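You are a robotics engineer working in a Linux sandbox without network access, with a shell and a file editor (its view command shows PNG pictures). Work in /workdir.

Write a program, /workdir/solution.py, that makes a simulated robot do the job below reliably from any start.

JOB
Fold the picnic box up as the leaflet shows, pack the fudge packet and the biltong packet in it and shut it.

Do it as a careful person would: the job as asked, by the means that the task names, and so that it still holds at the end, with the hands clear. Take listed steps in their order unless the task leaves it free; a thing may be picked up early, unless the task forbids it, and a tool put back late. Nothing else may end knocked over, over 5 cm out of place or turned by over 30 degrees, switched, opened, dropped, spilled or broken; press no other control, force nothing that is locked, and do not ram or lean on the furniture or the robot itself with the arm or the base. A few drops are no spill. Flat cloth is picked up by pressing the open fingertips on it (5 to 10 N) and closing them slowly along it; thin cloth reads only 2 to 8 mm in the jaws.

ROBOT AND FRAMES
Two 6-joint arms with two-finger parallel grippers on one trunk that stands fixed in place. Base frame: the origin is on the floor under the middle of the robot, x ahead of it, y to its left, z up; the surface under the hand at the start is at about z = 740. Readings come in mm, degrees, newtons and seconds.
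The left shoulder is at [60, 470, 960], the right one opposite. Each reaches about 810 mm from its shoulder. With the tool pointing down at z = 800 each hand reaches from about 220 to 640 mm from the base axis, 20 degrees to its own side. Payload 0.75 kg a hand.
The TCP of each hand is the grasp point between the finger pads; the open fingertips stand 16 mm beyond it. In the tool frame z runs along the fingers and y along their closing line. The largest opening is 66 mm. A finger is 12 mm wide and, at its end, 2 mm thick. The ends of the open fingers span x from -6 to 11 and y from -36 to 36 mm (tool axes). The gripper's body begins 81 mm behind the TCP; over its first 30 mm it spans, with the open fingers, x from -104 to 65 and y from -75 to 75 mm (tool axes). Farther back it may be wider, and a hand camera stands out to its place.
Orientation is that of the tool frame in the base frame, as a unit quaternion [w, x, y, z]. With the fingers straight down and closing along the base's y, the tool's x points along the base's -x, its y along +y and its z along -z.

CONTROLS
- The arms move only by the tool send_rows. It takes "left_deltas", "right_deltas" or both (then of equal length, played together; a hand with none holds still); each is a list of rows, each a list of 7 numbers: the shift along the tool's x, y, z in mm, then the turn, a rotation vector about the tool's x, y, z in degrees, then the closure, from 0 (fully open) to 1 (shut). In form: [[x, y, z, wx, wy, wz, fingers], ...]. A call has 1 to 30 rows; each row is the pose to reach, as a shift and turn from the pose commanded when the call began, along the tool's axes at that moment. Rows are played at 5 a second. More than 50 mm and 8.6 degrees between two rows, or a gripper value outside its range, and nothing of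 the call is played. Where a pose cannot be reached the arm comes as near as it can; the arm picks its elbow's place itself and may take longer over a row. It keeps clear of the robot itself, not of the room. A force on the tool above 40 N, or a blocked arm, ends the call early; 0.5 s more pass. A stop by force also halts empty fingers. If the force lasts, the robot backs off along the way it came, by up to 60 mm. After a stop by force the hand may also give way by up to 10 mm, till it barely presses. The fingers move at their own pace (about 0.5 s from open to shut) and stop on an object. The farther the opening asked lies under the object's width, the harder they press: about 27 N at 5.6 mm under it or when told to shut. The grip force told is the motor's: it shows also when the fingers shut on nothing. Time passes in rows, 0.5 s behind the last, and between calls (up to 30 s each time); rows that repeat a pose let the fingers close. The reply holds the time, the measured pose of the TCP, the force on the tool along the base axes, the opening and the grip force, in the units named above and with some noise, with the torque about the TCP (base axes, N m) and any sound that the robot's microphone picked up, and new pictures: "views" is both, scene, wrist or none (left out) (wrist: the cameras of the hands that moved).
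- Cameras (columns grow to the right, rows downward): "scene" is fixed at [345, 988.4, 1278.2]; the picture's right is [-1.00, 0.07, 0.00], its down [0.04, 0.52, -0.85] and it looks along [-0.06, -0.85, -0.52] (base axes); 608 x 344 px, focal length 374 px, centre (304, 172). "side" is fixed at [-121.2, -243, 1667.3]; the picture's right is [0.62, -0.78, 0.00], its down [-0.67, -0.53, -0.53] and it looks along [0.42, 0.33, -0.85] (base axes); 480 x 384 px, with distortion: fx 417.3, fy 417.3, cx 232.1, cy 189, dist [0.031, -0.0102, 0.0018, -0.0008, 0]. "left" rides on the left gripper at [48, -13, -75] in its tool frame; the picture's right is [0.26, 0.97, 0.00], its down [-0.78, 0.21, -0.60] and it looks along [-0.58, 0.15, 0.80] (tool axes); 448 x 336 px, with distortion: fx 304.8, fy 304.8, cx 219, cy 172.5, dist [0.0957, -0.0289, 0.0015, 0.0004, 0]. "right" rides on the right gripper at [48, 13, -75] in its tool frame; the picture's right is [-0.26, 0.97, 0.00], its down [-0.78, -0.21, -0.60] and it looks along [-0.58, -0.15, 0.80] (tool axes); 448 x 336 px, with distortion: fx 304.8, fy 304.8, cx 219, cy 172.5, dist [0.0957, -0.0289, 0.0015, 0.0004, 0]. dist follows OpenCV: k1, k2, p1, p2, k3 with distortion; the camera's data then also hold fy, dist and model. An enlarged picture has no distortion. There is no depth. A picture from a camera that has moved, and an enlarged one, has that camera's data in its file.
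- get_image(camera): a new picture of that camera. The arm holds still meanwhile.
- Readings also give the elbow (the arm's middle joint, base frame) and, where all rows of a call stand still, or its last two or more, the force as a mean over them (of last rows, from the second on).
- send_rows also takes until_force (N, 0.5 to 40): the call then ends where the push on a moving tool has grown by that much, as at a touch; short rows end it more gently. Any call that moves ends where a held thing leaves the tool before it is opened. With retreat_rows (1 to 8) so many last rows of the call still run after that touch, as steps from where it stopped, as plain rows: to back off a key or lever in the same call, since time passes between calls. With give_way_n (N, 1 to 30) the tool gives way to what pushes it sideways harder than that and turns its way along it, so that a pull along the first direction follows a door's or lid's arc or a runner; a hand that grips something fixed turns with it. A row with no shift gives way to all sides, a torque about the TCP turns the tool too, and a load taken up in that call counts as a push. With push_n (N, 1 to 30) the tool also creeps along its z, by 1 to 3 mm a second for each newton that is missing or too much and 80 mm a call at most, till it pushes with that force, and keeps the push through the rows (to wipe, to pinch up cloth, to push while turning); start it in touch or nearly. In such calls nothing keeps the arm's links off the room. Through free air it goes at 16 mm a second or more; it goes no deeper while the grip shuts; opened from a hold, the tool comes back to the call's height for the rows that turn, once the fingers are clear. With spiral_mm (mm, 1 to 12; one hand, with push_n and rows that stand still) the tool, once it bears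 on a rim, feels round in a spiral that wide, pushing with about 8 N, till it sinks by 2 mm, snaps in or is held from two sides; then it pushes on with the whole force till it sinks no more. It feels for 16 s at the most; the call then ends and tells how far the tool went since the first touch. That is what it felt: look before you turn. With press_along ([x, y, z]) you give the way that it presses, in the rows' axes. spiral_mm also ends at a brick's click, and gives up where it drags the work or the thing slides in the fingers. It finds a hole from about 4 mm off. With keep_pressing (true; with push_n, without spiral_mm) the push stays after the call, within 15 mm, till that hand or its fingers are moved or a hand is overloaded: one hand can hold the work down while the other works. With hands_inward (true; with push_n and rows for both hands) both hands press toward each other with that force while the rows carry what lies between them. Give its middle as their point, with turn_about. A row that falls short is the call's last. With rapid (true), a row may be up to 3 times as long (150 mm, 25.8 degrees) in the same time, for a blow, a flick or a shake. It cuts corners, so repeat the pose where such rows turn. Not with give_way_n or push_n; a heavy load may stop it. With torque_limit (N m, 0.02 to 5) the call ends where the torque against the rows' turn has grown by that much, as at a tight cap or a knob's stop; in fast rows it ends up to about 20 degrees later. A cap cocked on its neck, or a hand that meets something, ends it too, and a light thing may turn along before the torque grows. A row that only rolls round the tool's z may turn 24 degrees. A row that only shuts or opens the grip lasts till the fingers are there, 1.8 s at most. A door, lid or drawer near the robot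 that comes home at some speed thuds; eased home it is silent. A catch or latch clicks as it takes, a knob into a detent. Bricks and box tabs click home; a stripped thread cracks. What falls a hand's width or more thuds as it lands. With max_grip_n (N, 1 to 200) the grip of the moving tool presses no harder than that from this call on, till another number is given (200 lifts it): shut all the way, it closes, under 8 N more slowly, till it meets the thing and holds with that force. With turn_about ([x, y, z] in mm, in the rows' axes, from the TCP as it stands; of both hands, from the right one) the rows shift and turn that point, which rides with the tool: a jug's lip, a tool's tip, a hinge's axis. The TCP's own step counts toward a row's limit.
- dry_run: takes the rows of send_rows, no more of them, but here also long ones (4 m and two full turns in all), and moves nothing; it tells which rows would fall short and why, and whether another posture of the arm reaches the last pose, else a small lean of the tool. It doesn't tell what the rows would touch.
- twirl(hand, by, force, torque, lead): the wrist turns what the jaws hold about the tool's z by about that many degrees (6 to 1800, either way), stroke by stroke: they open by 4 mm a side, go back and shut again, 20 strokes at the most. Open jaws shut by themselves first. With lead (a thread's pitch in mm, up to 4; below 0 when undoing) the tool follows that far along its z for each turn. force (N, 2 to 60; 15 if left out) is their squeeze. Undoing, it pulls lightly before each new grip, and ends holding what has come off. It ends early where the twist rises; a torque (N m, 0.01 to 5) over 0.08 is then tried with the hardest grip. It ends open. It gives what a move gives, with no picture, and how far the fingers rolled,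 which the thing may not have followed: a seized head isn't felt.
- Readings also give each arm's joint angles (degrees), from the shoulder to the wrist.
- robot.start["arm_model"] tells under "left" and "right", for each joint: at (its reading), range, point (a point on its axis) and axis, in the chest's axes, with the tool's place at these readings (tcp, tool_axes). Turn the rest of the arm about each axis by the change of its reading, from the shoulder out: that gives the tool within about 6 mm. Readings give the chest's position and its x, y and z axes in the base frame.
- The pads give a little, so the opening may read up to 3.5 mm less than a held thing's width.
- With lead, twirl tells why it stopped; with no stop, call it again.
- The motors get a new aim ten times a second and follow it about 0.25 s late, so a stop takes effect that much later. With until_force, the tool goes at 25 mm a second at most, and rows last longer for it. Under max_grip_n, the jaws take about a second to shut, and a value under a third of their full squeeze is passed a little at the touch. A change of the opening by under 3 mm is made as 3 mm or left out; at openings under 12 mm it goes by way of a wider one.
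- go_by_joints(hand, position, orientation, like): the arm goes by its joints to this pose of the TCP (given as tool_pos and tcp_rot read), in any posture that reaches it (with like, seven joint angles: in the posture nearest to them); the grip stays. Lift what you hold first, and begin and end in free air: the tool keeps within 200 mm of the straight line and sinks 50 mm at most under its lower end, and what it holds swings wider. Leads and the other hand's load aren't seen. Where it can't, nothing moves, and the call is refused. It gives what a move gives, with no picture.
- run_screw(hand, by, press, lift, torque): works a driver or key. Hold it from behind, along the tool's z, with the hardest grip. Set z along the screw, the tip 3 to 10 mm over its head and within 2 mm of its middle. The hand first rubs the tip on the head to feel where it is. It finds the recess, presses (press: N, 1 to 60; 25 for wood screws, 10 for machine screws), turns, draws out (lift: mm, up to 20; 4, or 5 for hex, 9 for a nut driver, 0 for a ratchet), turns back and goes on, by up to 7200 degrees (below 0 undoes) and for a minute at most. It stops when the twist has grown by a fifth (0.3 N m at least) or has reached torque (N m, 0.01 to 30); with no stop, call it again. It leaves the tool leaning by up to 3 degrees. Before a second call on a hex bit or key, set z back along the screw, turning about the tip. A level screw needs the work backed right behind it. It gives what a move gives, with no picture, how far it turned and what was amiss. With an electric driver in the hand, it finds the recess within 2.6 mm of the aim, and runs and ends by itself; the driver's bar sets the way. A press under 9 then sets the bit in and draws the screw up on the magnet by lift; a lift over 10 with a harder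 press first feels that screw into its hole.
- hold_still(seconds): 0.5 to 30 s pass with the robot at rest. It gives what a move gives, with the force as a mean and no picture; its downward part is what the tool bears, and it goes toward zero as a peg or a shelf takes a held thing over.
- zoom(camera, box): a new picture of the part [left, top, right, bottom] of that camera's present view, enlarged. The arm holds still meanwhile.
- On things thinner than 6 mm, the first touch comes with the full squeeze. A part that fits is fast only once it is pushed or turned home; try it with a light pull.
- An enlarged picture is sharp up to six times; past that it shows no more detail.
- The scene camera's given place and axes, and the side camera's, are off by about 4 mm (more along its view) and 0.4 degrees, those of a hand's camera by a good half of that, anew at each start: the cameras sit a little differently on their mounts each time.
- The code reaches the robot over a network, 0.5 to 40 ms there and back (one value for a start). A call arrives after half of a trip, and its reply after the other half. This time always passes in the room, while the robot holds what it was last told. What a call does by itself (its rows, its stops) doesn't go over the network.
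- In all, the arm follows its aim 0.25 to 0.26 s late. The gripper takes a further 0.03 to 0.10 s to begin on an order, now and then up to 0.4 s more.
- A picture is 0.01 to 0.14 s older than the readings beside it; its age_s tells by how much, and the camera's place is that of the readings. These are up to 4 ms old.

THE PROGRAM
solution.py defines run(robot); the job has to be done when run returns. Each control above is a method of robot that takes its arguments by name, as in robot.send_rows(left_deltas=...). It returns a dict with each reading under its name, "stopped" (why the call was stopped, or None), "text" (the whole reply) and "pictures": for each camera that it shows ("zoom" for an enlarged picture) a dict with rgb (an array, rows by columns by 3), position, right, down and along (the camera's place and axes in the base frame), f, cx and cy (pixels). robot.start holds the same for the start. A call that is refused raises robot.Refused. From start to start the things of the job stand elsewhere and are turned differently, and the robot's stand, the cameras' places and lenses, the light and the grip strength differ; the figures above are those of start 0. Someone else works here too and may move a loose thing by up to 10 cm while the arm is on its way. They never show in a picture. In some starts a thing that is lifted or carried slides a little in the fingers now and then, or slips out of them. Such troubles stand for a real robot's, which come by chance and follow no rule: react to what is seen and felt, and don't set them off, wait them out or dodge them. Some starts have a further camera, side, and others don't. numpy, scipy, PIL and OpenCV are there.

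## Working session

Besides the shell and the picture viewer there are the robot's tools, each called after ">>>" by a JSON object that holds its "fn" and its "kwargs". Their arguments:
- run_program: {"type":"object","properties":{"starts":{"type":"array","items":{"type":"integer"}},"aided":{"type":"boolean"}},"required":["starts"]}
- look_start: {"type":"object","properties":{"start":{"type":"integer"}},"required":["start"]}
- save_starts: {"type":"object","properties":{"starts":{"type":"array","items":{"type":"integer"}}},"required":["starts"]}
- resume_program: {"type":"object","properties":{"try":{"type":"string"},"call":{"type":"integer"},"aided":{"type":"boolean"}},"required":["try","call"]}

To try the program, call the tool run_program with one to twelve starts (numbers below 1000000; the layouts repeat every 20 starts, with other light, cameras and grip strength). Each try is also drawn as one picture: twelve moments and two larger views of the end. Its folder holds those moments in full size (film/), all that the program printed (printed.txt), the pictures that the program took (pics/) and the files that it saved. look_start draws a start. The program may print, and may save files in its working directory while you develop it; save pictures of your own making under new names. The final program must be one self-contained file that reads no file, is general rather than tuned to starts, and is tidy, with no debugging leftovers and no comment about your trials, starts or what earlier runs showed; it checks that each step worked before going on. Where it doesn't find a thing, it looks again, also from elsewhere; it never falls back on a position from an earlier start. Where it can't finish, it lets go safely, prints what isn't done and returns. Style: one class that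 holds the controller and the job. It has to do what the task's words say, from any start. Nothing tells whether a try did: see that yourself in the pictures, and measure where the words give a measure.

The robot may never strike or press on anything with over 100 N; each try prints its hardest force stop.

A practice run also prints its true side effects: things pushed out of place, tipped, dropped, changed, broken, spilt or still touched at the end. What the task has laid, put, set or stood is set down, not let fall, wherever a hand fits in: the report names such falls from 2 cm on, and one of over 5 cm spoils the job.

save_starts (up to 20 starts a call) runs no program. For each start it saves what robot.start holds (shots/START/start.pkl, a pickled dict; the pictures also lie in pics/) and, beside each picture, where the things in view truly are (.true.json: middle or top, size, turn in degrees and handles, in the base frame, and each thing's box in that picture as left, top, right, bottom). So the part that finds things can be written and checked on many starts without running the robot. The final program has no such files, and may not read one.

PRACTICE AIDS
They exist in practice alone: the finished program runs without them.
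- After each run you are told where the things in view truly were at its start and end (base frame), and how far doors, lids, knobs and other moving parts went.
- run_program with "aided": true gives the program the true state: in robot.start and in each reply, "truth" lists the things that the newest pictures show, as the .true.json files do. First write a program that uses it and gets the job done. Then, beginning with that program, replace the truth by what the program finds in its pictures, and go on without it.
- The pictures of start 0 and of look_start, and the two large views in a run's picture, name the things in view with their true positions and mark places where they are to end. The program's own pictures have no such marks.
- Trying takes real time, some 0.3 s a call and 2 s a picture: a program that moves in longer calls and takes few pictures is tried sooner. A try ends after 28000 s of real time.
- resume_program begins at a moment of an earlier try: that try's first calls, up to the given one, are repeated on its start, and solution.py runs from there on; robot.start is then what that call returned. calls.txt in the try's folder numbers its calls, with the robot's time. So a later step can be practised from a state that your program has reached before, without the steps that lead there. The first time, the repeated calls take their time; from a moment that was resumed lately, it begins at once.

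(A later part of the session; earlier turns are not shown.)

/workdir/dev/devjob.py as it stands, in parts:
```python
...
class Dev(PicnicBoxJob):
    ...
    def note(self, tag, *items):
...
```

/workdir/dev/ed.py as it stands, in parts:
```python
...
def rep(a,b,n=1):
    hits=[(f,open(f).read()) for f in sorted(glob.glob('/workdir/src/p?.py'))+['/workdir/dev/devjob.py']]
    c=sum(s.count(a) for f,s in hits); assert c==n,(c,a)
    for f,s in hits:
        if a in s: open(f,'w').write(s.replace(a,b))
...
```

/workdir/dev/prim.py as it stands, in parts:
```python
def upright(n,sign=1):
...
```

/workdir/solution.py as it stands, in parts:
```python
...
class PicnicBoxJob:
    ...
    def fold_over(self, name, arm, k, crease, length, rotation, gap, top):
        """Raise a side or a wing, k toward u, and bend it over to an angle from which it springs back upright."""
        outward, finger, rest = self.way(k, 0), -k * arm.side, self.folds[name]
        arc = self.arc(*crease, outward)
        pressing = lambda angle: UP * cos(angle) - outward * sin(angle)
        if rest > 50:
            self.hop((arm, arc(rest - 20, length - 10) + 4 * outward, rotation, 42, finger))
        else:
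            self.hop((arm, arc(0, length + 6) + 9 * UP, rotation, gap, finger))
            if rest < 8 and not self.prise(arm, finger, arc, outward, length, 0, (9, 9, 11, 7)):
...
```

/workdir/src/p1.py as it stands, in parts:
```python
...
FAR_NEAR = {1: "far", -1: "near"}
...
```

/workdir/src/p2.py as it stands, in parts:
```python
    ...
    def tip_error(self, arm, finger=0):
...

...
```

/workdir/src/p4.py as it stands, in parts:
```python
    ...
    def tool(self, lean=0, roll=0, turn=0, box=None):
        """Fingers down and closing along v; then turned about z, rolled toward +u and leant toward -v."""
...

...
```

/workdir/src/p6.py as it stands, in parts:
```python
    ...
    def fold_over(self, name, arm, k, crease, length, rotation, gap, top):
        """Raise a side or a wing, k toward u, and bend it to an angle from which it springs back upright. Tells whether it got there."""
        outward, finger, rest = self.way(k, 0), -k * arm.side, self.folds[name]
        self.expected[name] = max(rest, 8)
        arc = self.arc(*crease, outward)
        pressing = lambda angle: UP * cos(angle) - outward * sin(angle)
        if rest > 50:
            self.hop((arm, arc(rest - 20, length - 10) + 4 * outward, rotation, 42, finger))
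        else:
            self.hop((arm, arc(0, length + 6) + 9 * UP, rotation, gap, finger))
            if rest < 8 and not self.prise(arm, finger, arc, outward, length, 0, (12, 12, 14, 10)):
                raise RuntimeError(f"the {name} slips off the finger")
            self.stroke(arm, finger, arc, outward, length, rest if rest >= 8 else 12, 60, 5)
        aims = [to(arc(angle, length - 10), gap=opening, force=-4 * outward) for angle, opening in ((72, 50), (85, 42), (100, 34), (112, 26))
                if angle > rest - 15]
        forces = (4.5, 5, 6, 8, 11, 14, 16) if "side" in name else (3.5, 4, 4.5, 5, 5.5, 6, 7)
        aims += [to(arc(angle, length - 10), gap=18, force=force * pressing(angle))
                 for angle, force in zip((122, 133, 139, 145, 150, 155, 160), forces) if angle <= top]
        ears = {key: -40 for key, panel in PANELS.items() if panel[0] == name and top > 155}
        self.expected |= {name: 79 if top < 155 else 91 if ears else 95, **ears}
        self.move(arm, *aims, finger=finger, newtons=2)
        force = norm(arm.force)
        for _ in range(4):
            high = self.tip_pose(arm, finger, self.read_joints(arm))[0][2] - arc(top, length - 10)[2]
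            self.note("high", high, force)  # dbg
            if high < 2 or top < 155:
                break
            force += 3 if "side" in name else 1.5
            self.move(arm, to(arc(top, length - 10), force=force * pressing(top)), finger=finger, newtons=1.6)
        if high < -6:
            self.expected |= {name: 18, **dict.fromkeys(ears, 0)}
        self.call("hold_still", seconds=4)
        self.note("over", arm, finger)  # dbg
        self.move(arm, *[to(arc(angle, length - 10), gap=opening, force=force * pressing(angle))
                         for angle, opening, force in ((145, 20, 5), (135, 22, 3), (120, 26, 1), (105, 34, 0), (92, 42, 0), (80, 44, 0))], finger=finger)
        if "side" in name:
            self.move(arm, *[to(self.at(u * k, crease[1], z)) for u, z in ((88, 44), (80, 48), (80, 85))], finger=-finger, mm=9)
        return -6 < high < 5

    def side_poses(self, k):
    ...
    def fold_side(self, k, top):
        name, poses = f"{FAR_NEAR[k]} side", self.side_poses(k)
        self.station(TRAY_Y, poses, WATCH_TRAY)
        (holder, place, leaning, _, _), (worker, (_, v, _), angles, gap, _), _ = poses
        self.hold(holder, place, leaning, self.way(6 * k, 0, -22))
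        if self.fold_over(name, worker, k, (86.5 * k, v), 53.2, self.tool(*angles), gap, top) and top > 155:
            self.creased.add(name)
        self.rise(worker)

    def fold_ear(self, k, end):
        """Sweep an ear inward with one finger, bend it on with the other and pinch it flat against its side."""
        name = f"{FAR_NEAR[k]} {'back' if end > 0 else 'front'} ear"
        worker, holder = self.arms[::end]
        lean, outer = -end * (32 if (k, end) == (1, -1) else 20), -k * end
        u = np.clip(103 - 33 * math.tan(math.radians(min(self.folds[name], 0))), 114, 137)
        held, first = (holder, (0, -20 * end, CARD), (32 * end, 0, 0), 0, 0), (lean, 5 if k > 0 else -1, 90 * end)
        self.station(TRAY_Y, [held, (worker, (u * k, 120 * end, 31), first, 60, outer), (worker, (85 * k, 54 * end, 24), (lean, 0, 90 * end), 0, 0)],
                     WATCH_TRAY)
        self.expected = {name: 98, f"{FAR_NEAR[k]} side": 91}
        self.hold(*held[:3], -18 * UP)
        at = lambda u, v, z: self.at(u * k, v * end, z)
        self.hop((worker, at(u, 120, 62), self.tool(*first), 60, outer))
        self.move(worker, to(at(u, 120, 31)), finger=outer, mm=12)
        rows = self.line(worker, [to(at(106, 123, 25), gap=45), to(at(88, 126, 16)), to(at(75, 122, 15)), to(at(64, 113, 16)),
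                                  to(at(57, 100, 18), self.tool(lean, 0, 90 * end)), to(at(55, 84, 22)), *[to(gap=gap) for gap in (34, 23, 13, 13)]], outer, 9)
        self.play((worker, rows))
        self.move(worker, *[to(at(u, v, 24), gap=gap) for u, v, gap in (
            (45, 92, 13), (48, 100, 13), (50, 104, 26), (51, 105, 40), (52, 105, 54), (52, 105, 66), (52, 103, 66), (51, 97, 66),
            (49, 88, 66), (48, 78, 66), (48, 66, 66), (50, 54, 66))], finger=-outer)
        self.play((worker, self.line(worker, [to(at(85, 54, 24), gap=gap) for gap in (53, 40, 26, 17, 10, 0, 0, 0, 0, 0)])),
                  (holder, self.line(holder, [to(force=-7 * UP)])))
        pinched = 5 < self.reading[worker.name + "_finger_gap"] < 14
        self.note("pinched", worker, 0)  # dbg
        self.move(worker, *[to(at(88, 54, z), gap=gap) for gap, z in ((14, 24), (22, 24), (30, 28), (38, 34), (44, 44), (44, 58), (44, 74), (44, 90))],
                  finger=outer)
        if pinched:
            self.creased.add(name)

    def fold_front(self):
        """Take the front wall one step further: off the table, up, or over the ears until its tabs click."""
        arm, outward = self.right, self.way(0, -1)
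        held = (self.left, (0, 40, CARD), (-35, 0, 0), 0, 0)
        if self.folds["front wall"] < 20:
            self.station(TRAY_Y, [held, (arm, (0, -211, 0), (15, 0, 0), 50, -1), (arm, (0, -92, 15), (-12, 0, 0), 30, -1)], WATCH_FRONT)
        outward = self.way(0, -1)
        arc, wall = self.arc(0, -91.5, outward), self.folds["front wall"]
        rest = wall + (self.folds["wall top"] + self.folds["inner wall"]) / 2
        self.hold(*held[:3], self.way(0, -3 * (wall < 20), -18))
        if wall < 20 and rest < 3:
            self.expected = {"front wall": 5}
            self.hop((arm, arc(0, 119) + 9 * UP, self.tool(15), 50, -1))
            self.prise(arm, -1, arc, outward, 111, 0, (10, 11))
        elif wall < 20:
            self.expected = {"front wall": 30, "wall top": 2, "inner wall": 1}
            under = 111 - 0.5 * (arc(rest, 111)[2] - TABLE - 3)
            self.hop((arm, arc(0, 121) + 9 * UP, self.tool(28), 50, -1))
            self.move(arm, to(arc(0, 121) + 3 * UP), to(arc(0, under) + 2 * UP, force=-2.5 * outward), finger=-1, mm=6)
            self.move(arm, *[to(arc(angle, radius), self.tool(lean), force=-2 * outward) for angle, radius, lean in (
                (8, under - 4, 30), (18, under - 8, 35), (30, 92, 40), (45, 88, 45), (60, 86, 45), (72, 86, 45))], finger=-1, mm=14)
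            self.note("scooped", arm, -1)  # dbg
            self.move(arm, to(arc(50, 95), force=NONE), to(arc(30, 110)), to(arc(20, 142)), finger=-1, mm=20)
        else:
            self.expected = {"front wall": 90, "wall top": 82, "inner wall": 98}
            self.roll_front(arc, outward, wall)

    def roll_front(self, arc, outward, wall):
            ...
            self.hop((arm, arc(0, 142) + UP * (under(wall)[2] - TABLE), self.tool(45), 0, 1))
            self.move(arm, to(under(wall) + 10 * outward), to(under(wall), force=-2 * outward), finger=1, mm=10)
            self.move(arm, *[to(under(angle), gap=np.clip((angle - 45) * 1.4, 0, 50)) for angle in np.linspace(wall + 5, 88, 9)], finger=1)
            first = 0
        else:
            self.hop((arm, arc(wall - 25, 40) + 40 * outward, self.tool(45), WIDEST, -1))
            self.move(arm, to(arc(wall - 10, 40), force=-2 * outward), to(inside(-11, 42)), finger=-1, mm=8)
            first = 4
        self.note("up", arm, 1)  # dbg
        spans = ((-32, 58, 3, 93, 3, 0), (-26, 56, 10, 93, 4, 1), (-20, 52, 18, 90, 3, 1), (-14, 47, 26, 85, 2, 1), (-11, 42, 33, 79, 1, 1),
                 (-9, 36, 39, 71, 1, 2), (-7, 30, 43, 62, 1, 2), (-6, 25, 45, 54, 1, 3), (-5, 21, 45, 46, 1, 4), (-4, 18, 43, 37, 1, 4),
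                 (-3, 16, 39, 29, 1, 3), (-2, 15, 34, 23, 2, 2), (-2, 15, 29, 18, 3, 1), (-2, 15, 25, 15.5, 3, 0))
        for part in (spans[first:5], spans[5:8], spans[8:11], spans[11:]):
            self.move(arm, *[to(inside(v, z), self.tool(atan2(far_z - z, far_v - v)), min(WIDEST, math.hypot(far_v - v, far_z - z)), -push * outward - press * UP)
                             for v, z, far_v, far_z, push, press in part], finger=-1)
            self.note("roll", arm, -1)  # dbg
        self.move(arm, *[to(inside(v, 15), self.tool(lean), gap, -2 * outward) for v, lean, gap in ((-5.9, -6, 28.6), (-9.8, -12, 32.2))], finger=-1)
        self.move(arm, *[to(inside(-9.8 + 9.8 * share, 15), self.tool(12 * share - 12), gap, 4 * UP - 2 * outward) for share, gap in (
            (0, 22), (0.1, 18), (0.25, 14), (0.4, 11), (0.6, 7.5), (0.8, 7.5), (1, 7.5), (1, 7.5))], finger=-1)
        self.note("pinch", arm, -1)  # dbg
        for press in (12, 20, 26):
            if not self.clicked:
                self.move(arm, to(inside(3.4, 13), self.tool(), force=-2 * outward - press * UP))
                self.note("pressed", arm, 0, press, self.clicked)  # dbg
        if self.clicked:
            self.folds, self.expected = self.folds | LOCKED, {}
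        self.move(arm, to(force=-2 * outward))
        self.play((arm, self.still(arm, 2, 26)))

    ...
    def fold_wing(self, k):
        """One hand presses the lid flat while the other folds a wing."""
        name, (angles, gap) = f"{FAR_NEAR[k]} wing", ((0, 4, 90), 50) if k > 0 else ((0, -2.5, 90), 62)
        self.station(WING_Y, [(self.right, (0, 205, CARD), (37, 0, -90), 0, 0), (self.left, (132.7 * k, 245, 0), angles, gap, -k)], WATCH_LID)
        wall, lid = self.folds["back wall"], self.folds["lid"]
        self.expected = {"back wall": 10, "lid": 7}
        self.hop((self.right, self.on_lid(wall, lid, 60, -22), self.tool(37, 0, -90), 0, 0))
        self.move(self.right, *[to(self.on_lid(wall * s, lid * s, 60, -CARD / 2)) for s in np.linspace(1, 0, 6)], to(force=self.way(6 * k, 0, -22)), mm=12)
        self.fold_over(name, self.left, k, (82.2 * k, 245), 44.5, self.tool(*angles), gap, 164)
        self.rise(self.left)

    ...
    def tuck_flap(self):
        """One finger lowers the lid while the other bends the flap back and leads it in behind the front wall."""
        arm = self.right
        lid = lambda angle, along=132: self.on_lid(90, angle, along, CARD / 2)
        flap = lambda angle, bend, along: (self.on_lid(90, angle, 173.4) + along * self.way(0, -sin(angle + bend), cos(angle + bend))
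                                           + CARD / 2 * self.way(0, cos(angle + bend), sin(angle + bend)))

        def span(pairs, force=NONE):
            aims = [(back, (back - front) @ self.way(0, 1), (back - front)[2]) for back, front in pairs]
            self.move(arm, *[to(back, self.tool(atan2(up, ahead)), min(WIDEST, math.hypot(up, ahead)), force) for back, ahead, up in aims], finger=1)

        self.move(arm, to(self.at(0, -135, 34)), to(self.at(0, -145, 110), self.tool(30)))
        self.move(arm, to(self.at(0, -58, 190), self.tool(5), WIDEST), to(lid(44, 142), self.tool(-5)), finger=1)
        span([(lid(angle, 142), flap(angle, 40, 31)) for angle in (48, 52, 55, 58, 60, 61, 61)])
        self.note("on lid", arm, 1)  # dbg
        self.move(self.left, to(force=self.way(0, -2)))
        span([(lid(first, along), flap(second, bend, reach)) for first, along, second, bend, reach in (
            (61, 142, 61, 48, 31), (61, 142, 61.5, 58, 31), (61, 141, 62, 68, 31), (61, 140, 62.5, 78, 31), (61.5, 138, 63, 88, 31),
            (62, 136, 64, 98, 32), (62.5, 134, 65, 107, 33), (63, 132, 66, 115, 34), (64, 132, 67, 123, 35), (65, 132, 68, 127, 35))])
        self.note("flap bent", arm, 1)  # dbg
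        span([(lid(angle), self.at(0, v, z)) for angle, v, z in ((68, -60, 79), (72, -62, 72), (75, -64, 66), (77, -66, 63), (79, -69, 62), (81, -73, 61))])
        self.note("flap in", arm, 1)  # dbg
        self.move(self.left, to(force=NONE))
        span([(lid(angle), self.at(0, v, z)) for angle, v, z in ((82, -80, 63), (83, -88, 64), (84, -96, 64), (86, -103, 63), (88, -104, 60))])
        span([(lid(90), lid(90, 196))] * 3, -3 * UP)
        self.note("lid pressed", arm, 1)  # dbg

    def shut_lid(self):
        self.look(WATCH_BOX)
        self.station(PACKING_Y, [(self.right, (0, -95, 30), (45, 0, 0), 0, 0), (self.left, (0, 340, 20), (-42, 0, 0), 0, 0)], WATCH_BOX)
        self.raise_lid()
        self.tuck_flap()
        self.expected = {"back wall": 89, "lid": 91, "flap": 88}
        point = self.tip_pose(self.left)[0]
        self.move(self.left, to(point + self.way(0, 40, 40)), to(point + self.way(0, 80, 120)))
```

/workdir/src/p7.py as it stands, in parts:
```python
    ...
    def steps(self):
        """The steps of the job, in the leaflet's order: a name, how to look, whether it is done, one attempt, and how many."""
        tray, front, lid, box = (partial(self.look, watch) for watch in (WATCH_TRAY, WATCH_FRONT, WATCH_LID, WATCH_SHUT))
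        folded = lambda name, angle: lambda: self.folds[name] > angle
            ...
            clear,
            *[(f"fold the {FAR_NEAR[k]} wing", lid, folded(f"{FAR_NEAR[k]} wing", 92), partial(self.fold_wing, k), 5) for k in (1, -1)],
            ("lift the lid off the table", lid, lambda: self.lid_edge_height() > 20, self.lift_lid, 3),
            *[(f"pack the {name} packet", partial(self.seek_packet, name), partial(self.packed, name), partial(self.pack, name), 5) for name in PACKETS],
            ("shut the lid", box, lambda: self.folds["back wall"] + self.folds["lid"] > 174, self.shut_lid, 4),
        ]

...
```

```bash
cd /workdir; cat > /tmp/e6.py <<'EOF'
import sys; sys.path.insert(0,'/workdir/dev')
from ed import *
rep('''        self.expected[name] = max(rest, 8)
''','''        self.expected[name] = rest if rest > 50 else 0
''')
rep('''            self.expected |= {name: 18, **dict.fromkeys(ears, 0)}
''','''            self.expected |= dict.fromkeys([name, *ears], 0)
''')
rep('''            if rest < 8 and not''','''            if rest < 12 and not''')
rep('rest if rest >= 8 else 12, 60, 5)','max(rest, 12), 60, 5)')
rep('''        self.expected = {name: 98, f"{FAR_NEAR[k]} side": 91}
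''','''        self.expected = {name: self.folds[name], f"{FAR_NEAR[k]} side": 90}
''')
rep('''        pinched = 5 < self.reading[worker.name + "_finger_gap"] < 14
''','''        if 5 < self.reading[worker.name + "_finger_gap"] < 14:
            self.creased.add(name)
            self.expected[name] = 98
''')
rep('''                  finger=outer)
        if pinched:
            self.creased.add(name)
''','''                  finger=outer)
''')
rep('''            self.expected = {"front wall": 90, "wall top": 82, "inner wall": 98}
''','''            self.expected = {name: self.folds[name] for name in ("front wall", "wall top", "inner wall")}
''')
rep('''        self.note("up", arm, 1)  # dbg
''','''        self.note("up", arm, 1)  # dbg
        self.expected = {"front wall": 32, "wall top": 30, "inner wall": 30}
''')
rep('''        self.note("pinch", arm, -1)  # dbg
''','''        self.note("pinch", arm, -1)  # dbg
        if 6 < self.reading["right_finger_gap"] < 16:
            self.expected = {"front wall": 85, "wall top": 78, "inner wall": 95}
''')
rep('''        self.fold_over(name, self.left, k, (82.2 * k, 245), 44.5, self.tool(*angles), gap, 164)
''','''        self.fold_over(name, self.left, k, (82.2 * k, 245), 44.5, self.tool(*angles), gap, 164)
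''')
rep('''        if self.fold_over(name, worker, k, (86.5 * k, v), 53.2, self.tool(*angles), gap, top) and top > 155:
            self.creased.add(name)
''','''        self.fold_over(name, worker, k, (86.5 * k, v), 53.2, self.tool(*angles), gap, top)
''')
rep(''' from which it springs back upright. Tells whether it got there."""''',''' from which it springs back upright."""''')
rep('''            self.expected |= dict.fromkeys([name, *ears], 0)
''','''            self.expected |= dict.fromkeys([name, *ears], 0)
        elif high < 5 and top > 155:
            self.creased.add(name)
''')
rep('''        return -6 < high < 5
''','')
rep('folded(f"{FAR_NEAR[k]} wing", 92)','creased(f"{FAR_NEAR[k]} wing", 89)')
rep('''        self.note("lid pressed", arm, 1)  # dbg
''','''        self.note("lid pressed", arm, 1)  # dbg
''')
EOF
python3 /tmp/e6.py; grep -h "lid pressed\|flap in\|ajar" runs/055_start*/out.txt | cut -c1-125; grep -h " high " runs/055*/out.txt | awk '{print $4,$5}' | tr '\n' ';'; grep -n "SAGQ\|^FR\|FR=" dev/sim2.py dev/sim.py | cut -c1-220
```

```text
[531] t=953 ajar L + [-1.5 91.5 31.8] - [-1.8 52.2 77.3] err [-1.8 -1.5 1.4] F [-1.2 -0.1 0.7] gap 60.1 gf 1.2 | fs:91 ns:91 
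[539] t=964 flap in R + [1.8 -35.5 76.2] - [1.7 -69.6 60.9] err [2.0 -1.8 -0.1] F [-2.7 -4.4 2.8] gap 37.4 gf 2.7 | fs:91 ns:
[543] t=968 lid pressed R + [-2.8 -37.3 53.4] - [-2.3 -100.7 53.6] err [-2.7 -0.6 -2.4] F [-1.0 -0.6 2.1] gap 63.4 gf 0.1 | f
[609] t=1111 ajar L + [-1.4 93.1 29.0] - [-1.2 53.8 74.5] err [-0.5 0.7 -1.3] F [-2.2 0.9 0.5] gap 60.1 gf 0.3 | fs:91 ns:91 
[617] t=1123 flap in R + [0.2 -34.6 77.1] - [0.2 -70.2 61.0] err [-0.4 -1.1 0.4] F [-1.7 -2.5 3.5] gap 39.1 gf 4.4 | fs:91 ns
[621] t=1127 lid pressed R + [-2.9 -37.5 52.1] - [-2.2 -100.4 52.6] err [-3.5 -1.0 -3.7] F [-0.7 -0.5 3.8] gap 62.9 gf 0.0 | 
[576] t=1023 ajar L + [-1.7 93.5 30.7] - [-1.5 54.0 76.3] err [-1.2 0.1 0.4] F [-0.8 -0.2 0.9] gap 60.3 gf 1.1 | fs:91 ns:91 
[584] t=1036 flap in R + [3.1 -38.5 76.2] - [2.9 -72.7 61.0] err [2.0 -4.1 -0.2] F [-0.2 -2.6 1.6] gap 37.4 gf 2.8 | fs:91 ns
[588] t=1039 lid pressed R + [-2.2 -40.6 50.9] - [-2.2 -104.0 51.8] err [-3.2 -4.2 -5.0] F [-2.9 -3.0 2.1] gap 63.4 gf 0.1 | 
[607] t=1066 ajar L + [-0.3 94.2 31.8] - [-0.2 54.9 77.1] err [-1.7 -0.1 1.3] F [-1.1 0.5 1.9] gap 60.0 gf 1.0 | fs:91 ns:90 
[615] t=1078 flap in R + [1.4 -39.5 76.7] - [0.6 -73.0 61.4] err [-0.0 -3.7 0.5] F [-1.9 -2.2 2.5] gap 36.8 gf 2.4 | fs:91 ns
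[619] t=1082 lid pressed R + [-4.1 -40.1 51.5] - [-3.7 -103.6 51.7] err [-6.7 -1.7 -4.3] F [-0.7 -0.9 1.2] gap 63.5 gf 0.2 | 
[617] t=1087 ajar L + [-1.1 91.5 30.2] - [-1.3 52.4 75.7] err [-0.5 -1.3 -0.1] F [-1.1 0.1 0.0] gap 60.0 gf 0.9 | fs:91 ns:90
[625] t=1099 flap in R + [1.1 -38.2 75.8] - [0.6 -72.5 60.3] err [0.8 -3.5 -0.6] F [-2.6 -3.6 1.9] gap 37.6 gf 3.3 | fs:91 ns
[629] t=1103 lid pressed R + [-3.9 -40.3 51.3] - [-4.1 -103.4 52.0] err [-4.2 -3.4 -4.5] F [-2.4 -3.0 3.0] gap 63.1 gf 0.2 | 
[683] t=1181 ajar L + [-4.5 96.3 30.0] - [-4.0 56.2 75.7] err [-4.1 0.9 -0.3] F [-0.5 0.6 1.0] gap 60.8 gf 1.1 | fs:91 ns:91 
[691] t=1192 flap in R + [2.2 -40.1 75.5] - [2.1 -73.3 60.6] err [0.7 -3.8 -0.7] F [-1.2 -2.6 1.6] gap 36.4 gf 2.8 | fs:91 ns
[695] t=1196 lid pressed R + [-1.7 -42.4 51.6] - [-1.1 -105.7 52.3] err [-3.4 -4.5 -4.2] F [-1.9 -1.2 3.9] gap 63.3 gf 0.0 | 
[743] t=1238 ajar L + [-1.8 96.0 29.7] - [-1.6 55.6 75.4] err [-2.8 2.4 -0.7] F [-0.6 0.8 1.0] gap 61.0 gf 1.3 | fs:90 ns:90 
[751] t=1250 flap in R + [3.2 -38.4 75.3] - [3.3 -73.2 59.9] err [1.6 -2.7 -1.1] F [-1.7 -3.3 1.9] gap 38.1 gf 3.7 | fs:90 ns
[755] t=1254 lid pressed R + [-0.6 -40.2 51.3] - [0.0 -103.1 52.2] err [-2.2 -2.1 -4.5] F [-2.5 -4.1 2.9] gap 62.9 gf 0.1 | f
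[596] t=1051 ajar L + [-3.7 92.6 32.9] - [-3.4 53.4 78.7] err [-2.7 -0.6 2.8] F [-1.3 1.3 0.4] gap 60.2 gf 0.6 | fs:90 ns:90 
[604] t=1064 flap in R + [0.9 -35.7 77.3] - [0.6 -70.0 61.7] err [0.7 -1.4 0.9] F [-1.9 -3.1 3.7] gap 37.7 gf 4.7 | fs:90 ns:
[608] t=1067 lid pressed R + [-2.9 -37.8 53.1] - [-2.5 -101.1 53.3] err [-3.1 -1.4 -2.7] F [-2.7 -1.7 2.9] gap 63.3 gf 0.0 | 
[652] t=1131 ajar L + [-2.5 93.0 29.3] - [-2.1 53.5 74.8] err [-2.8 0.1 -1.1] F [-1.1 0.3 0.8] gap 60.2 gf 1.3 | fs:90 ns:91 
[660] t=1143 flap in R + [3.2 -36.2 78.5] - [2.9 -69.9 63.2] err [2.4 0.0 2.2] F [-2.7 -3.8 2.0] gap 37.0 gf 3.5 | fs:90 ns:9
[664] t=1147 lid pressed R + [-0.3 -38.2 54.3] - [-0.5 -101.5 54.6] err [-1.2 -0.1 -1.5] F [-1.1 -2.0 2.0] gap 63.3 gf 0.1 | 
0.5 6.0;2.3 6.0;6.1 16.0;-1.2 19.0;10.0 16.0;1.5 19.0;1.9 6.0;5.9 16.0;-1.5 19.0;10.6 16.0;2.1 19.0;1.7 22.0;0.8 7.0;0.6 7.0;1.7 6.0;3.1 16.0;2.6 19.0;2.3 22.0;2.1 25.0;9.0 16.0;-0.7 19.0;-0.1 7.0;0.4 7.0;3.1 6.0;6.5 16.0;-1.2 19.0;10.4 16.0;2.6 19.0;2.3 22.0;2.0 25.0;1.4 7.0;-0.3 7.0;1.9 6.0;8.0 16.0;0.7 19.0;9.8 16.0;4.0 19.0;-0.6 22.0;0.8 7.0;-2.1 7.0;2.6 6.0;3.0 16.0;2.8 19.0;2.5 22.0;2.7 25.0;11.1 16.0;2.7 19.0;1.6 22.0;0.7 7.0;-0.3 7.0;1.6 6.0;8.0 16.0;0.8 19.0;8.6 16.0;1.4 19.0;1.6 7.0;0.7 7.0;1.6 6.0;1.4 6.0;6.5 16.0;-0.7 19.0;10.2 16.0;0.8 19.0;3.1 7.0;-1.4 8.5;1.6 7.0;-1.7 7.0;2.1 6.0;8.0 16.0;1.1 19.0;10.1 16.0;1.2 19.0;0.9 7.0;-0.1 7.0;1.4 6.0;7.8 16.0;0.4 19.0;9.4 16.0;1.0 19.0;-0.2 7.0;-0.1 7.0;dev/sim2.py:3:SAGQ=A(0,.8,.5,0,-.15,0)
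dev/sim2.py:16:        for i in (0,1): s.d.ctrl[7*i:7*i+6]+=np.radians(SAGQ)
dev/sim2.py:20:        for i in (0,1): s.d.ctrl[7*i:7*i+6]-=np.radians(SAGQ)
dev/sim.py:6:KP=A(60,265,227,60,45,10.4); FR=A(.3,.68,.3,.1,.2,.3)*math.pi/180*KP; DAMP=A(7,24,20,6.8,6.3,1.2); ARM=A(.1,.395,.383,.14,.02,.05)
```

```bash
cd /workdir; cat > /tmp/e7.py <<'EOF'
import sys; sys.path.insert(0,'/workdir/dev')
from ed import *
rep('''            if high < 2 or top < 155:''','''            if high < (3 if ears else 2) or top < 155:''')
rep('''        self.note("lid pressed", arm, 1)  # dbg
''','''        self.note("lid pressed", arm, 1)  # dbg
        if self.tip_error(arm, 1)[2] < 4:
            self.creased.add("lid")
''')
rep('''lambda: self.folds["back wall"] + self.folds["lid"] > 174, self.shut_lid''','''self.shut, self.shut_lid''')
rep('''    def shut_lid(self):
''','''    def shut(self):
        return "lid" in self.creased and self.folds["back wall"] + self.folds["lid"] > 174

    def shut_lid(self):
        self.creased.discard("lid")
''')
EOF
python3 /tmp/e7.py; (timeout 560 dev/l2 a 0 OVERRIDE=False & timeout 560 dev/l2 b 17 OVERRIDE=False; wait) 2>&1 | tail; dev/br a b
```

```text
Stopped: it does not stay as it should. Not done: fold the near wing, lift the lid off the table, pack the biltong packet, pack the fudge packet, shut the lid.
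Stopped: it does not stay as it should. Not done: fold the near wing, lift the lid off the table, pack the biltong packet, pack the fudge packet, shut the lid.
a: ctwa@8 btbir@53 s rtfs@75 ''ftns@99 s s s g 'g 'ftfs@147 s ftffe@178 s ftfbe@206 ftnfe@220 s ftnbe@249 s s ctwa@275 rtfwote@277 s .'ftbwatf@348 'ctwa@377 ftfw@379 s ''ftnw@429 s ''s s s s s s s s s 
   ![599] GAVE UP it does not stay as it should
    
   END t=1067 real=207 
   END fs:89 ns:89 fbe:76 nbe:87 ffe:90 nfe:90 fw:89 wt:90 iw:90 bw:10 l:2 fwg:94 nwg:90 fl:67 [108.0 -115.9 11.0] [75.8 -208.2 11.0] 
   207s real, 1067s sim, peak 39 {'fudge packet|right finger1': 10.4, 'fudge packet|right finger-1': 6.7, 'biltong packet|right finger1': 5.6, 'biltong packet|right finger-1': 5.8, 'leaflet2|right front ear': 0.3, 'inner wall|leaflet2': 2.9, 'leaflet1|right lid w 
   near {'right rail|left side': (12, 177), 'right mount|right back ear': (0, 598), 'left finger-1|right cam': (9, 463), 'left rail|right cam': (5, 461), 'left cam|right cam': (0, 568), 'left cam|right rail': (5, 461), 'left cam|right finger-1': (8, 462), 'left c
b: ctwa@8 btbir@29 rtfs@36 ''ftns@60 s ''ftfs@97 s ftffe@128 ftfbe@144 ftnfe@158 ftnbe@174 ctwa@189 rtfwote@191 s ..ftbwatf@262 'ctwa@291 ftfw@293 s ''ftnw@342 s s ''s s s s s s s s 
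   ![493] GAVE UP it does not stay as it should
    
   END t=888 real=182 
   END fs:89 ns:89 fbe:78 nbe:87 ffe:90 nfe:90 fw:89 wt:90 iw:90 bw:13 l:2 fwg:95 nwg:88 fl:67 [236.0 -139.4 11.0] [92.1 -123.3 11.0] 
   182s real, 888s sim, peak 49 {'fudge packet|right finger1': 5.6, 'fudge packet|right finger-1': 5.7, 'left cam|right cam': 8.7, 'right back ear|right mount': 5.0, 'right mount|right side': 7.1} 
   near {'right rail|right front ear': (10, 123), 'left cam|right cam': (0, 461), 'right mount|right back ear': (0, 492), 'left rail|right cam': (7, 378), 'left finger-1|right cam': (10, 491), 'left cam|right rail': (7, 378), 'left cam|right finger-1': (9, 378), 
```

```bash
cd /workdir; sed -n '/STEP fold the near wing/,$p' /tmp/l/b.txt | grep -v "missing\|engaged" | cut -c1-250 | head -34; grep -A12 "STEP fold the near wing" runs/055_start17/out.txt | grep -v missing| cut -c1-250
```

```text
[342] t=628 real=123 STEP fold the near wing | fs:89 ns:89 fbe:87 nbe:87 ffe:90 nfe:90 fw:89 wt:90 iw:90 bw:14 l:2 fwg:95 fl:67 [-1.0 -1.6 -0.1]
[342] t=628 station [360.6 -72.0 1.9] -56.1 [400.0 -82.0 -3.0] 2.4 | fs:89 ns:89 fbe:87 nbe:87 ffe:90 nfe:90 fw:89 wt:90 iw:90 bw:14 l:2 fwg:95 fl:67 [-1.0 -1.6 -0.1]
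      moved picnic box [364.1, -67.9, 742.0] 1.7 -> [404.4, -79.4, 742.4] -3.7 tilt 1
[357] t=648 fit [396.2 -80.2 -3.0] 468 0.0 0.0 [0.3 0.4 0.1] ()
[357] look ok [396.2 -80.2 -3.0] err [0.1 0.8 0.0] fbe:8 nbe:12 wt:-5 iw:9 fl:4 | true fs:89 ns:89 fbe:87 nbe:87 ffe:90 nfe:90 fw:89 wt:90 iw:90 bw:14 l:2 fwg:95 fl:67
[357] t=648 station [396.2 -80.2 -3.0] 0.5 [400.0 -82.0 -3.0] 2.4 | fs:89 ns:89 fbe:87 nbe:87 ffe:90 nfe:90 fw:89 wt:90 iw:90 bw:14 l:2 fwg:95 fl:67 [-0.1 -0.8 -0.0]
      moved picnic box [401.4, -78.8, 741.4] -3.4 -> [401.5, -76.1, 761.9] -3.2 tilt 13
      moved picnic box [400.2, -75.8, 761.8] -3.6 -> [393.3, -80.6, 762.1] -7.3 tilt 13
[367] t=665 stroke 0 40 12 L + [-112.8 241.7 32.8] - [-50.4 246.8 36.8] err [13.9 2.9 3.9] F [-6.3 -1.0 -2.5] gap 62.7 gf 3.3 | fs:89 ns:89 fbe:87 nbe:87 ffe:90 nfe:90 fw:89 wt:90 iw:90 bw:13 fwg:95 nwg:46 fl:67 [-8.1 -1.7 -4.0]
      moved picnic box [393.3, -80.6, 762.1] -7.3 -> [380.1, -82.1, 761.8] -10.0 tilt 13
[368] t=667 released | fs:89 ns:89 fbe:87 nbe:87 ffe:90 nfe:90 fw:89 wt:90 iw:90 bw:13 fwg:95 nwg:22 fl:67 [-21.2 -3.3 -6.7]
      moved picnic box [380.1, -82.1, 761.8] -10.0 -> [373.3, -81.9, 761.8] -11.3 tilt 13
      moved picnic box [373.3, -81.9, 761.8] -11.3 -> [366.8, -82.1, 761.8] -12.7 tilt 13
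      moved picnic box [366.8, -82.1, 761.8] -12.7 -> [354.5, -82.3, 762.0] -16.7 tilt 13
[371] t=672 stroke 12 60 5 L + [-107.9 233.4 30.7] - [-47.6 248.1 34.2] err [7.8 2.9 0.5] F [-1.4 -1.5 -6.8] gap 62.2 gf 1.0 | fs:89 ns:89 fbe:87 nbe:87 ffe:90 nfe:90 fw:89 wt:90 iw:90 bw:13 fwg:95 nwg:57 fl:67 [-46.8 -3.6 -13.4]
      moved picnic box [354.5, -82.3, 762.0] -16.7 -> [335.6, -78.6, 762.0] -21.2 tilt 13
[372] t=675 high 4.9 7.0 | fs:89 ns:89 fbe:87 nbe:87 ffe:90 nfe:90 fw:89 wt:90 iw:90 bw:13 fwg:95 nwg:143 fl:67 [-65.8 -0.0 -17.9]
[373] t=676 high 3.2 8.5 | fs:89 ns:89 fbe:87 nbe:87 ffe:90 nfe:90 fw:89 wt:90 iw:90 bw:13 fwg:95 nwg:148 fl:67 [-65.9 0.3 -18.0]
[374] t=677 high 2.1 10.0 | fs:89 ns:89 fbe:87 nbe:87 ffe:90 nfe:90 fw:89 wt:90 iw:90 bw:13 fwg:95 nwg:152 fl:67 [-66.4 0.7 -18.1]
[375] t=677 high 1.0 11.5 | fs:89 ns:89 fbe:87 nbe:87 ffe:90 nfe:90 fw:89 wt:90 iw:90 bw:13 fwg:95 nwg:155 fl:67 [-67.3 1.0 -18.3]
      moved picnic box [334.1, -77.5, 761.8] -21.6 -> [321.6, -73.6, 761.9] -24.1 tilt 13
[376] t=681 over L + [-54.5 238.8 10.3] - [-37.2 245.1 11.2] err [3.8 -0.4 -2.0] F [-4.0 -0.8 12.5] gap 18.4 gf 1.7 | fs:89 ns:89 fbe:86 nbe:87 ffe:90 nfe:90 fw:89 wt:90 iw:90 bw:13 fwg:95 nwg:164 fl:67 [-79.8 4.9 -20.8]
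      moved picnic box [321.6, -73.6, 761.9] -24.1 -> [300.7, -64.8, 770.3] -28.8 tilt 18
      moved picnic box [300.7, -64.8, 770.3] -28.8 -> [292.0, -57.1, 781.7] -30.7 tilt 25
      moved picnic box [292.0, -57.1, 781.7] -30.7 -> [310.2, -69.0, 741.4] -30.8 tilt 0
[381] t=691 fit [389.0 -82.4 -2.2] 31 8410.5 37917.5 [2.3 1.5 0.7] (12.2 5.7 97.5)
[381] t=691 fit [393.0 -79.3 -2.9] 43 7398.0 34381.4 [1.9 1.3 0.5] (17.7 7.6 -60.1)
[381] t=691 fit [393.0 -79.3 -2.9] 43 7398.0 34381.4 [1.9 1.3 0.5] (17.7 7.6 -60.1)
[381] t=691 fit [393.0 -79.3 -2.9] 43 7398.0 34381.4 [1.9 1.3 0.5] (17.7 7.6 -60.1)
[381] t=691 fit [367.6 -93.6 -7.9] 52 6410.2 29023.2 [1.5 1.3 0.5] (13.2 6.2 96.7)
[381] t=691 fit [370.3 -93.4 -7.1] 55 6475.5 29238.5 [1.5 1.4 0.4] (13.4 6.9 104.5)
[381] t=691 fit [370.7 -93.1 -7.0] 57 6513.8 29389.2 [1.5 1.4 0.4] (14.5 6.0 105.1)
[381] t=691 fit [370.2 -91.7 -7.3] 58 6403.5 29081.6 [1.5 1.4 0.4] (18.8 0.2 105.3)
[381] t=691 fit [306.2 -69.8 -30.4] 456 0.0 109.9 [0.3 0.5 0.1] (15.7 3.0 86.4)
[484] t=854 real=2761 STEP fold the near wing | fs:91 ns:90 fbe:101 nbe:101 ffe:90 nfe:90 fw:90 wt:80 iw:99 bw:10 l:6 fwg:95 fl:66 [2.3 -2.2 0.7]
[484] t=854 station [348.1 -81.8 -0.5] -54.2 [403.0 -82.0 -1.0] 2.3 | fs:91 ns:90 fbe:101 nbe:101 ffe:90 nfe:90 fw:90 wt:80 iw:99 bw:10 l:6 fwg:95 fl:66 [2.3 -2.2 0.7]
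      moved picnic box [349.0, -79.0, 742.0] 0.0 -> [403.0, -82.0, 742.0] -1.0 tilt 0
[495] t=874 fit 0 ([405.6 -81.5 -1.2] 116 0.0 [0.4 0.5 0.1])
[495] look ok [405.6 -81.5 -1.2] err [-0.8 1.1 -0.7] ffe:9 nfe:9 fw:-3 wt:3 bw:5 l:-6 | true fs:91 ns:90 fbe:101 nbe:101 ffe:90 nfe:90 fw:90 wt:80 iw:99 bw:10 l:6 fwg:95 fl:66
[495] t=874 station [405.6 -81.5 -1.2] 1.7 [403.0 -82.0 -1.0] 2.3 | fs:91 ns:90 fbe:101 nbe:101 ffe:90 nfe:90 fw:90 wt:80 iw:99 bw:10 l:6 fwg:95 fl:66 [0.8 -1.1 0.7]
      moved picnic box [405.0, -80.0, 741.0] -1.0 -> [404.0, -78.0, 762.0] -1.0 tilt 12
[508] t=893 engaged L + [-124.0 244.9 -1.5] - [-60.3 244.4 1.7] err [2.0 0.1 -1.4] F [-12.1 1.3 -4.0] gap 63.8 gf 5.7
[509] t=895 stroke 0 40 9 L + [-104.6 247.4 29.7] - [-42.6 247.9 33.4] err [11.0 2.6 0.8] F [0.2 0.3 -2.6] gap 62.1 gf 0.1 | fs:91 ns:90 fbe:101 nbe:101 ffe:90 nfe:90 fw:90 wt:80 iw:99 bw:10 l:2 fwg:95 fl:66 [-0.2 0.9 0.3]
```

```bash
cd /workdir; for r in 2 5 7 8 12 13 15 17 19; do sed -n '/STEP fold the far wing/,/STEP lift/p' runs/055_start$r/out.txt | grep -E " stroke | over " | sed -E 's/.*(stroke [0-9.]+ [0-9]+ [0-9]+|over).*gf ([0-9.]+).* l:[-0-9]+ (.*) fl:[0-9]+ /\1 gf\2 \3 /; s/.*(stroke [0-9.]+ [0-9]+ [0-9]+|over).*gf ([0-9.]+).* bw:[-0-9]+ (.*) fl:[0-9]+ /\1 gf\2 \3 /' | tr '\n' ';' ; echo; done | sed 's/stroke //g' | cut -c1-420
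```

```text
0 40 9 gf0.1 fwg:5 [-2.4 4.4 -0.3];0 40 9 gf1.7 fwg:44 [-2.4 4.4 -0.3];12 60 5 gf2.1 fwg:67 [-2.4 4.4 -0.3];over gf0.8 fwg:160 [-2.4 4.4 -0.3];0 40 9 gf0.0 fwg:93 [0.2 0.2 -0.2];0 40 9 gf0.1 fwg:93 [0.2 0.2 -0.2];0 40 11 gf0.0 fwg:93 nwg:7 [0.2 0.2 -0.2];0 40 7 gf2.2 fwg:93 nwg:43 [0.2 0.2 -0.2];12 60 5 gf1.3 fwg:93 nwg:65 [0.2 0.2 -0.2];over gf0.5 fwg:93 nwg:161 [0.2 0.2 0.1];
0 40 9 gf0.1 fwg:4 [0.2 3.9 0.5];0 40 9 gf2.0 fwg:46 [0.2 3.9 0.5];12 60 5 gf1.8 fwg:68 [0.2 3.9 0.5];over gf1.0 fwg:168 [0.2 3.9 0.5];0 40 9 gf0.0 fwg:97 [-1.2 2.7 0.1];0 40 9 gf0.0 fwg:97 nwg:2 [-1.2 2.7 -0.3];0 40 11 gf0.0 fwg:97 nwg:4 [-1.2 2.7 0.1];0 40 7 gf0.0 fwg:97 nwg:15 [-1.2 2.7 0.1];13.8 60 5 gf2.1 fwg:97 nwg:59 [-1.1 1.8 -0.7];over gf1.0 fwg:97 nwg:159 [-1.1 1.8 -0.7];over gf0.3 fwg:97 nwg:165 [-0.6 1.0 
0 40 9 gf3.0 fwg:44 [0.5 5.2 -0.3];12 60 5 gf2.1 fwg:68 [0.5 5.2 -0.3];over gf0.8 fwg:164 [0.5 4.2 -0.3];0 40 9 gf0.1 fwg:95 [-0.5 0.7 -0.3];0 40 9 gf0.0 fwg:95 [-0.5 0.7 -0.3];0 40 11 gf0.0 fwg:95 nwg:3 [-0.5 0.7 -0.3];0 40 7 gf2.3 fwg:95 nwg:40 [-1.5 0.7 -0.3];12 60 5 gf1.7 fwg:95 nwg:61 [-1.5 0.7 -0.3];over gf0.3 fwg:95 nwg:163 [-1.5 0.7 -0.3];
0 40 9 gf0.0 fwg:5 [-0.3 4.2 0.3];0 40 9 gf2.6 fwg:46 [-0.3 4.2 0.3];12 60 5 gf1.9 fwg:67 [-0.3 4.2 0.3];over gf0.4 fwg:166 [-0.3 4.2 0.3];0 40 9 gf0.0 fwg:96 nwg:3 [1.6 -0.5 1.5];0 40 9 gf2.0 fwg:96 nwg:43 [1.6 -0.5 1.5];12 60 5 gf1.9 fwg:96 nwg:66 [1.6 -0.5 1.5];over gf1.4 fwg:96 nwg:165 [1.6 -0.5 1.5];
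0 40 9 gf0.1 fwg:7 [2.4 0.9 1.3];0 40 9 gf2.3 fwg:47 [2.4 0.9 1.3];12 60 5 gf1.8 fwg:67 [2.4 0.9 1.3];over gf1.4 fwg:167 [2.4 0.9 1.3];0 40 9 gf0.0 fwg:96 nwg:3 [0.4 1.3 0.3];0 40 9 gf2.1 fwg:96 nwg:39 [0.4 1.3 0.3];12 60 5 gf2.1 fwg:96 nwg:64 [0.4 1.3 0.3];over gf1.5 fwg:96 nwg:165 [0.4 1.3 0.3];
0 40 9 gf0.0 fwg:3 [-1.7 4.5 -0.3];0 40 9 gf2.1 fwg:44 [-1.7 4.5 -0.6];12 60 5 gf1.2 fwg:67 [-1.7 4.5 -0.3];over gf0.9 fwg:161 [-1.7 4.5 -0.3];0 40 9 gf0.0 fwg:93 [-1.0 2.4 -0.3];0 40 9 gf0.1 fwg:93 [-1.0 2.4 -0.3];0 40 11 gf0.0 fwg:93 nwg:5 [-1.0 1.4 -0.3];0 40 7 gf0.1 fwg:93 nwg:10 [-1.0 1.4 0.0];0 40 9 gf0.1 fwg:93 nwg:12 [-0.3 2.0 0.1];0 40 9 gf0.0 fwg:93 nwg:13 [-0.3 2.0 0.1];0 40 11 gf1.0 fwg:93 nwg:40 [-0.3 2.
0 40 9 gf0.0 fwg:5 [2.4 2.6 1.1];0 40 9 gf3.1 fwg:44 [2.4 2.6 1.1];12 60 5 gf2.0 fwg:63 [2.4 2.6 1.1];over gf1.1 fwg:166 [2.4 2.6 0.7];0 40 9 gf0.1 fwg:96 [0.2 1.0 0.3];0 40 9 gf0.1 fwg:96 [0.2 1.0 0.3];0 40 11 gf0.0 fwg:96 nwg:2 [0.2 1.0 0.3];0 40 7 gf2.6 fwg:96 nwg:37 [0.2 1.0 0.3];12 60 5 gf1.8 fwg:96 nwg:61 [-0.8 1.0 0.3];over gf1.6 fwg:96 nwg:168 [-0.8 -0.0 0.3];
0 40 9 gf0.0 fwg:8 [2.0 1.7 0.5];0 40 9 gf2.3 fwg:50 [2.0 1.7 0.5];12 60 5 gf1.4 fwg:70 [2.0 1.7 0.5];over gf0.8 fwg:164 [2.0 1.7 0.5];0 40 9 gf0.1 fwg:95 [-0.2 0.9 0.3];0 40 9 gf0.1 fwg:95 [-0.2 0.9 0.3];0 40 11 gf0.1 fwg:95 nwg:3 [-0.2 0.9 0.1];0 40 7 gf2.3 fwg:95 nwg:40 [-0.2 0.9 0.1];12 60 5 gf2.7 fwg:95 nwg:61 [-0.2 0.9 0.1];over gf1.2 fwg:95 nwg:166 [-1.2 0.9 0.1];
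0 40 9 gf0.1 fwg:5 [-1.0 6.5 -0.4];0 40 9 gf2.8 fwg:43 [-1.0 6.5 -0.4];12 60 5 gf2.0 fwg:63 [-1.0 6.5 -0.4];over gf1.1 fwg:165 [-1.0 6.5 -0.4];0 40 9 gf0.0 fwg:95 [0.9 2.1 0.2];0 40 9 gf0.1 fwg:95 nwg:9 [0.9 2.1 0.2];0 40 11 gf1.3 fwg:95 nwg:34 [0.9 2.1 0.2];12 60 5 gf1.2 fwg:95 nwg:60 [0.9 2.1 0.2];over gf1.4 fwg:95 nwg:166 [0.9 2.1 0.2];
```

```bash
cd /workdir; cat > /tmp/e8.py <<'EOF'
import sys; sys.path.insert(0,'/workdir/dev')
from ed import *
rep('''length, 0, (12, 12, 14, 10)):''','''length, 0, (12, 12, 14, 10) if "side" in name else (10, 11, 12, 8)):''')
EOF
python3 /tmp/e8.py; (timeout 560 dev/l2 a2 0 OVERRIDE=False resume a 14 & timeout 560 dev/l2 b2 17 OVERRIDE=False resume b 14; wait) 2>&1 | tail; dev/br a2 b2 | cut -c1-330
```

```text
Stopped: it does not stay as it should. Not done: fold the near wing, lift the lid off the table, pack the biltong packet, pack the fudge packet, shut the lid.
Stopped: it does not stay as it should. Not done: fold the near wing, lift the lid off the table, pack the biltong packet, pack the fudge packet, shut the lid.
a2: ftnw@429 s ''s s <BAD@500> s <BAD@513> s <BAD@527> s <BAD@540> s s s 
   ![581] GAVE UP it does not stay as it should
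    
   END t=1036 real=54 
   END fs:89 ns:89 fbe:74 nbe:87 ffe:90 nfe:90 fw:89 wt:90 iw:90 bw:9 l:2 fwg:94 nwg:90 fl:67 [110.6 -116.6 11.0] [78.7 -208.8 11.0] 
   54s real, 1036s sim, peak 39 {'left lid wing|shelf': 0.4, 'leaflet1|lid': 24.3, 'left cam|right cam': 9.3, 'right back ear|right mount': 11.0, 'front wall|shelf': 2.7, 'base0|biltong packet': 0.1, 'right mount|right side': 5.4} 
   near {'right mount|right back ear': (0, 580), 'left finger-1|right cam': (9, 468), 'left cam|right cam': (0, 578), 'left rail|right cam': (6, 467), 'left cam|right rail': (6, 467), 'left cam|right finger-1': (8, 467), 'left cam|right finger1': (8, 466), 'right
b2: ftnw@342 s s ''s s s s s s s s 
   ![493] GAVE UP it does not stay as it should
    
   END t=889 real=59 
   END fs:89 ns:89 fbe:80 nbe:87 ffe:90 nfe:90 fw:89 wt:90 iw:90 bw:12 l:2 fwg:95 nwg:86 fl:67 [231.7 -144.8 11.0] [88.2 -125.3 11.0] 
   59s real, 889s sim, peak 49 {'right back ear|right mount': 3.9, 'left cam|right cam': 9.2, 'right mount|right side': 8.0} 
   near {'right mount|right back ear': (0, 492), 'left rail|right cam': (7, 377), 'left cam|right cam': (0, 490), 'left cam|right rail': (8, 378), 'left cam|right finger-1': (10, 406), 'left cam|right finger1': (10, 377), 'left finger-1|right cam': (10, 407), 'ri
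```

```bash
cd /workdir; grep -n "on_lid(wall \* s" keep/src_055/p6.py | cut -c1-200; sed -i 's/for s in np.linspace(1, 0, 6)\], to(force=self.way(6 \* k, 0, -22))/for s in np.linspace(1, 0, 6)], to(force=self.way(3 * k, 0, -22))/' src/p6.py; (timeout 560 dev/l2 a2 0 OVERRIDE=False resume a 14 & timeout 560 dev/l2 b2 17 OVERRIDE=False resume b 14; wait) 2>&1 | tail; dev/br a2 b2 | cut -c1-330
```

```text
336:        self.move(self.right, *[to(self.on_lid(wall * s, lid * s, 60, -CARD / 2)) for s in np.linspace(1, 0, 6)], to(force=self.way(4 * k, 0, -20)), mm=12)
The box is folded, packed and shut.
The box is folded, packed and shut.
a2: ftnw@429 s ''s ltlott@498 ptbp@498 s ptfp@533 stl@556 
   END t=1037 real=46 
   END fs:90 ns:90 fbe:89 nbe:89 ffe:90 nfe:90 fw:89 wt:90 iw:90 bw:88 l:92 fwg:94 nwg:97 fl:87 [37.0 -12.2 13.8] [-36.8 -6.5 13.8] 
   46s real, 1037s sim, peak 37 {'left lid wing|shelf': 0.4, 'leaflet1|lid': 25.1, 'right back ear|right mount': 2.2, 'right mount|right side': 4.9, 'biltong packet|right finger1': 6.1, 'biltong packet|right finger-1': 5.7, 'base|biltong packet': 5.2, 'fudge pack 
   near {'right mount|right back ear': (0, 469), 'left rail|right cam': (11, 467), 'left cam|right rail': (10, 466), 'left cam|right cam': (7, 495), 'left cam|right finger-1': (11, 466), 'right mount|right side': (0, 497)}
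b2: ftnw@342 s s ''s s ltlott@413 ptbp@413 s ptfp@446 stl@468 
   END t=891 real=48 
   END fs:89 ns:89 fbe:89 nbe:89 ffe:90 nfe:90 fw:89 wt:90 iw:90 bw:88 l:92 fwg:94 nwg:94 fl:88 [32.2 -12.3 13.8] [-36.8 -7.2 13.8] 
   48s real, 891s sim, peak 49 {'right back ear|right mount': 0.5, 'right mount|right side': 3.4, 'biltong packet|right finger1': 6.2, 'biltong packet|right finger-1': 5.6, 'base|biltong packet': 8.5, 'fudge packet|right finger1': 6.1, 'fudge packet|right finger- 
   near {'right mount|right back ear': (0, 383), 'right mount|right side': (0, 412), 'left cam|right cam': (7, 410), 'left rail|lid flap': (9, 479)}
```

```bash
cd /workdir; sed -i 's/to(force=self.way(3 \* k, 0, -22))/to(force=self.way(4 * k, 0, -22))/' src/p6.py; dev/build dev OVERRIDE=False; mkdir -p keep/src_056; cp src/*.py keep/src_056
```

```text
1645 lines
```

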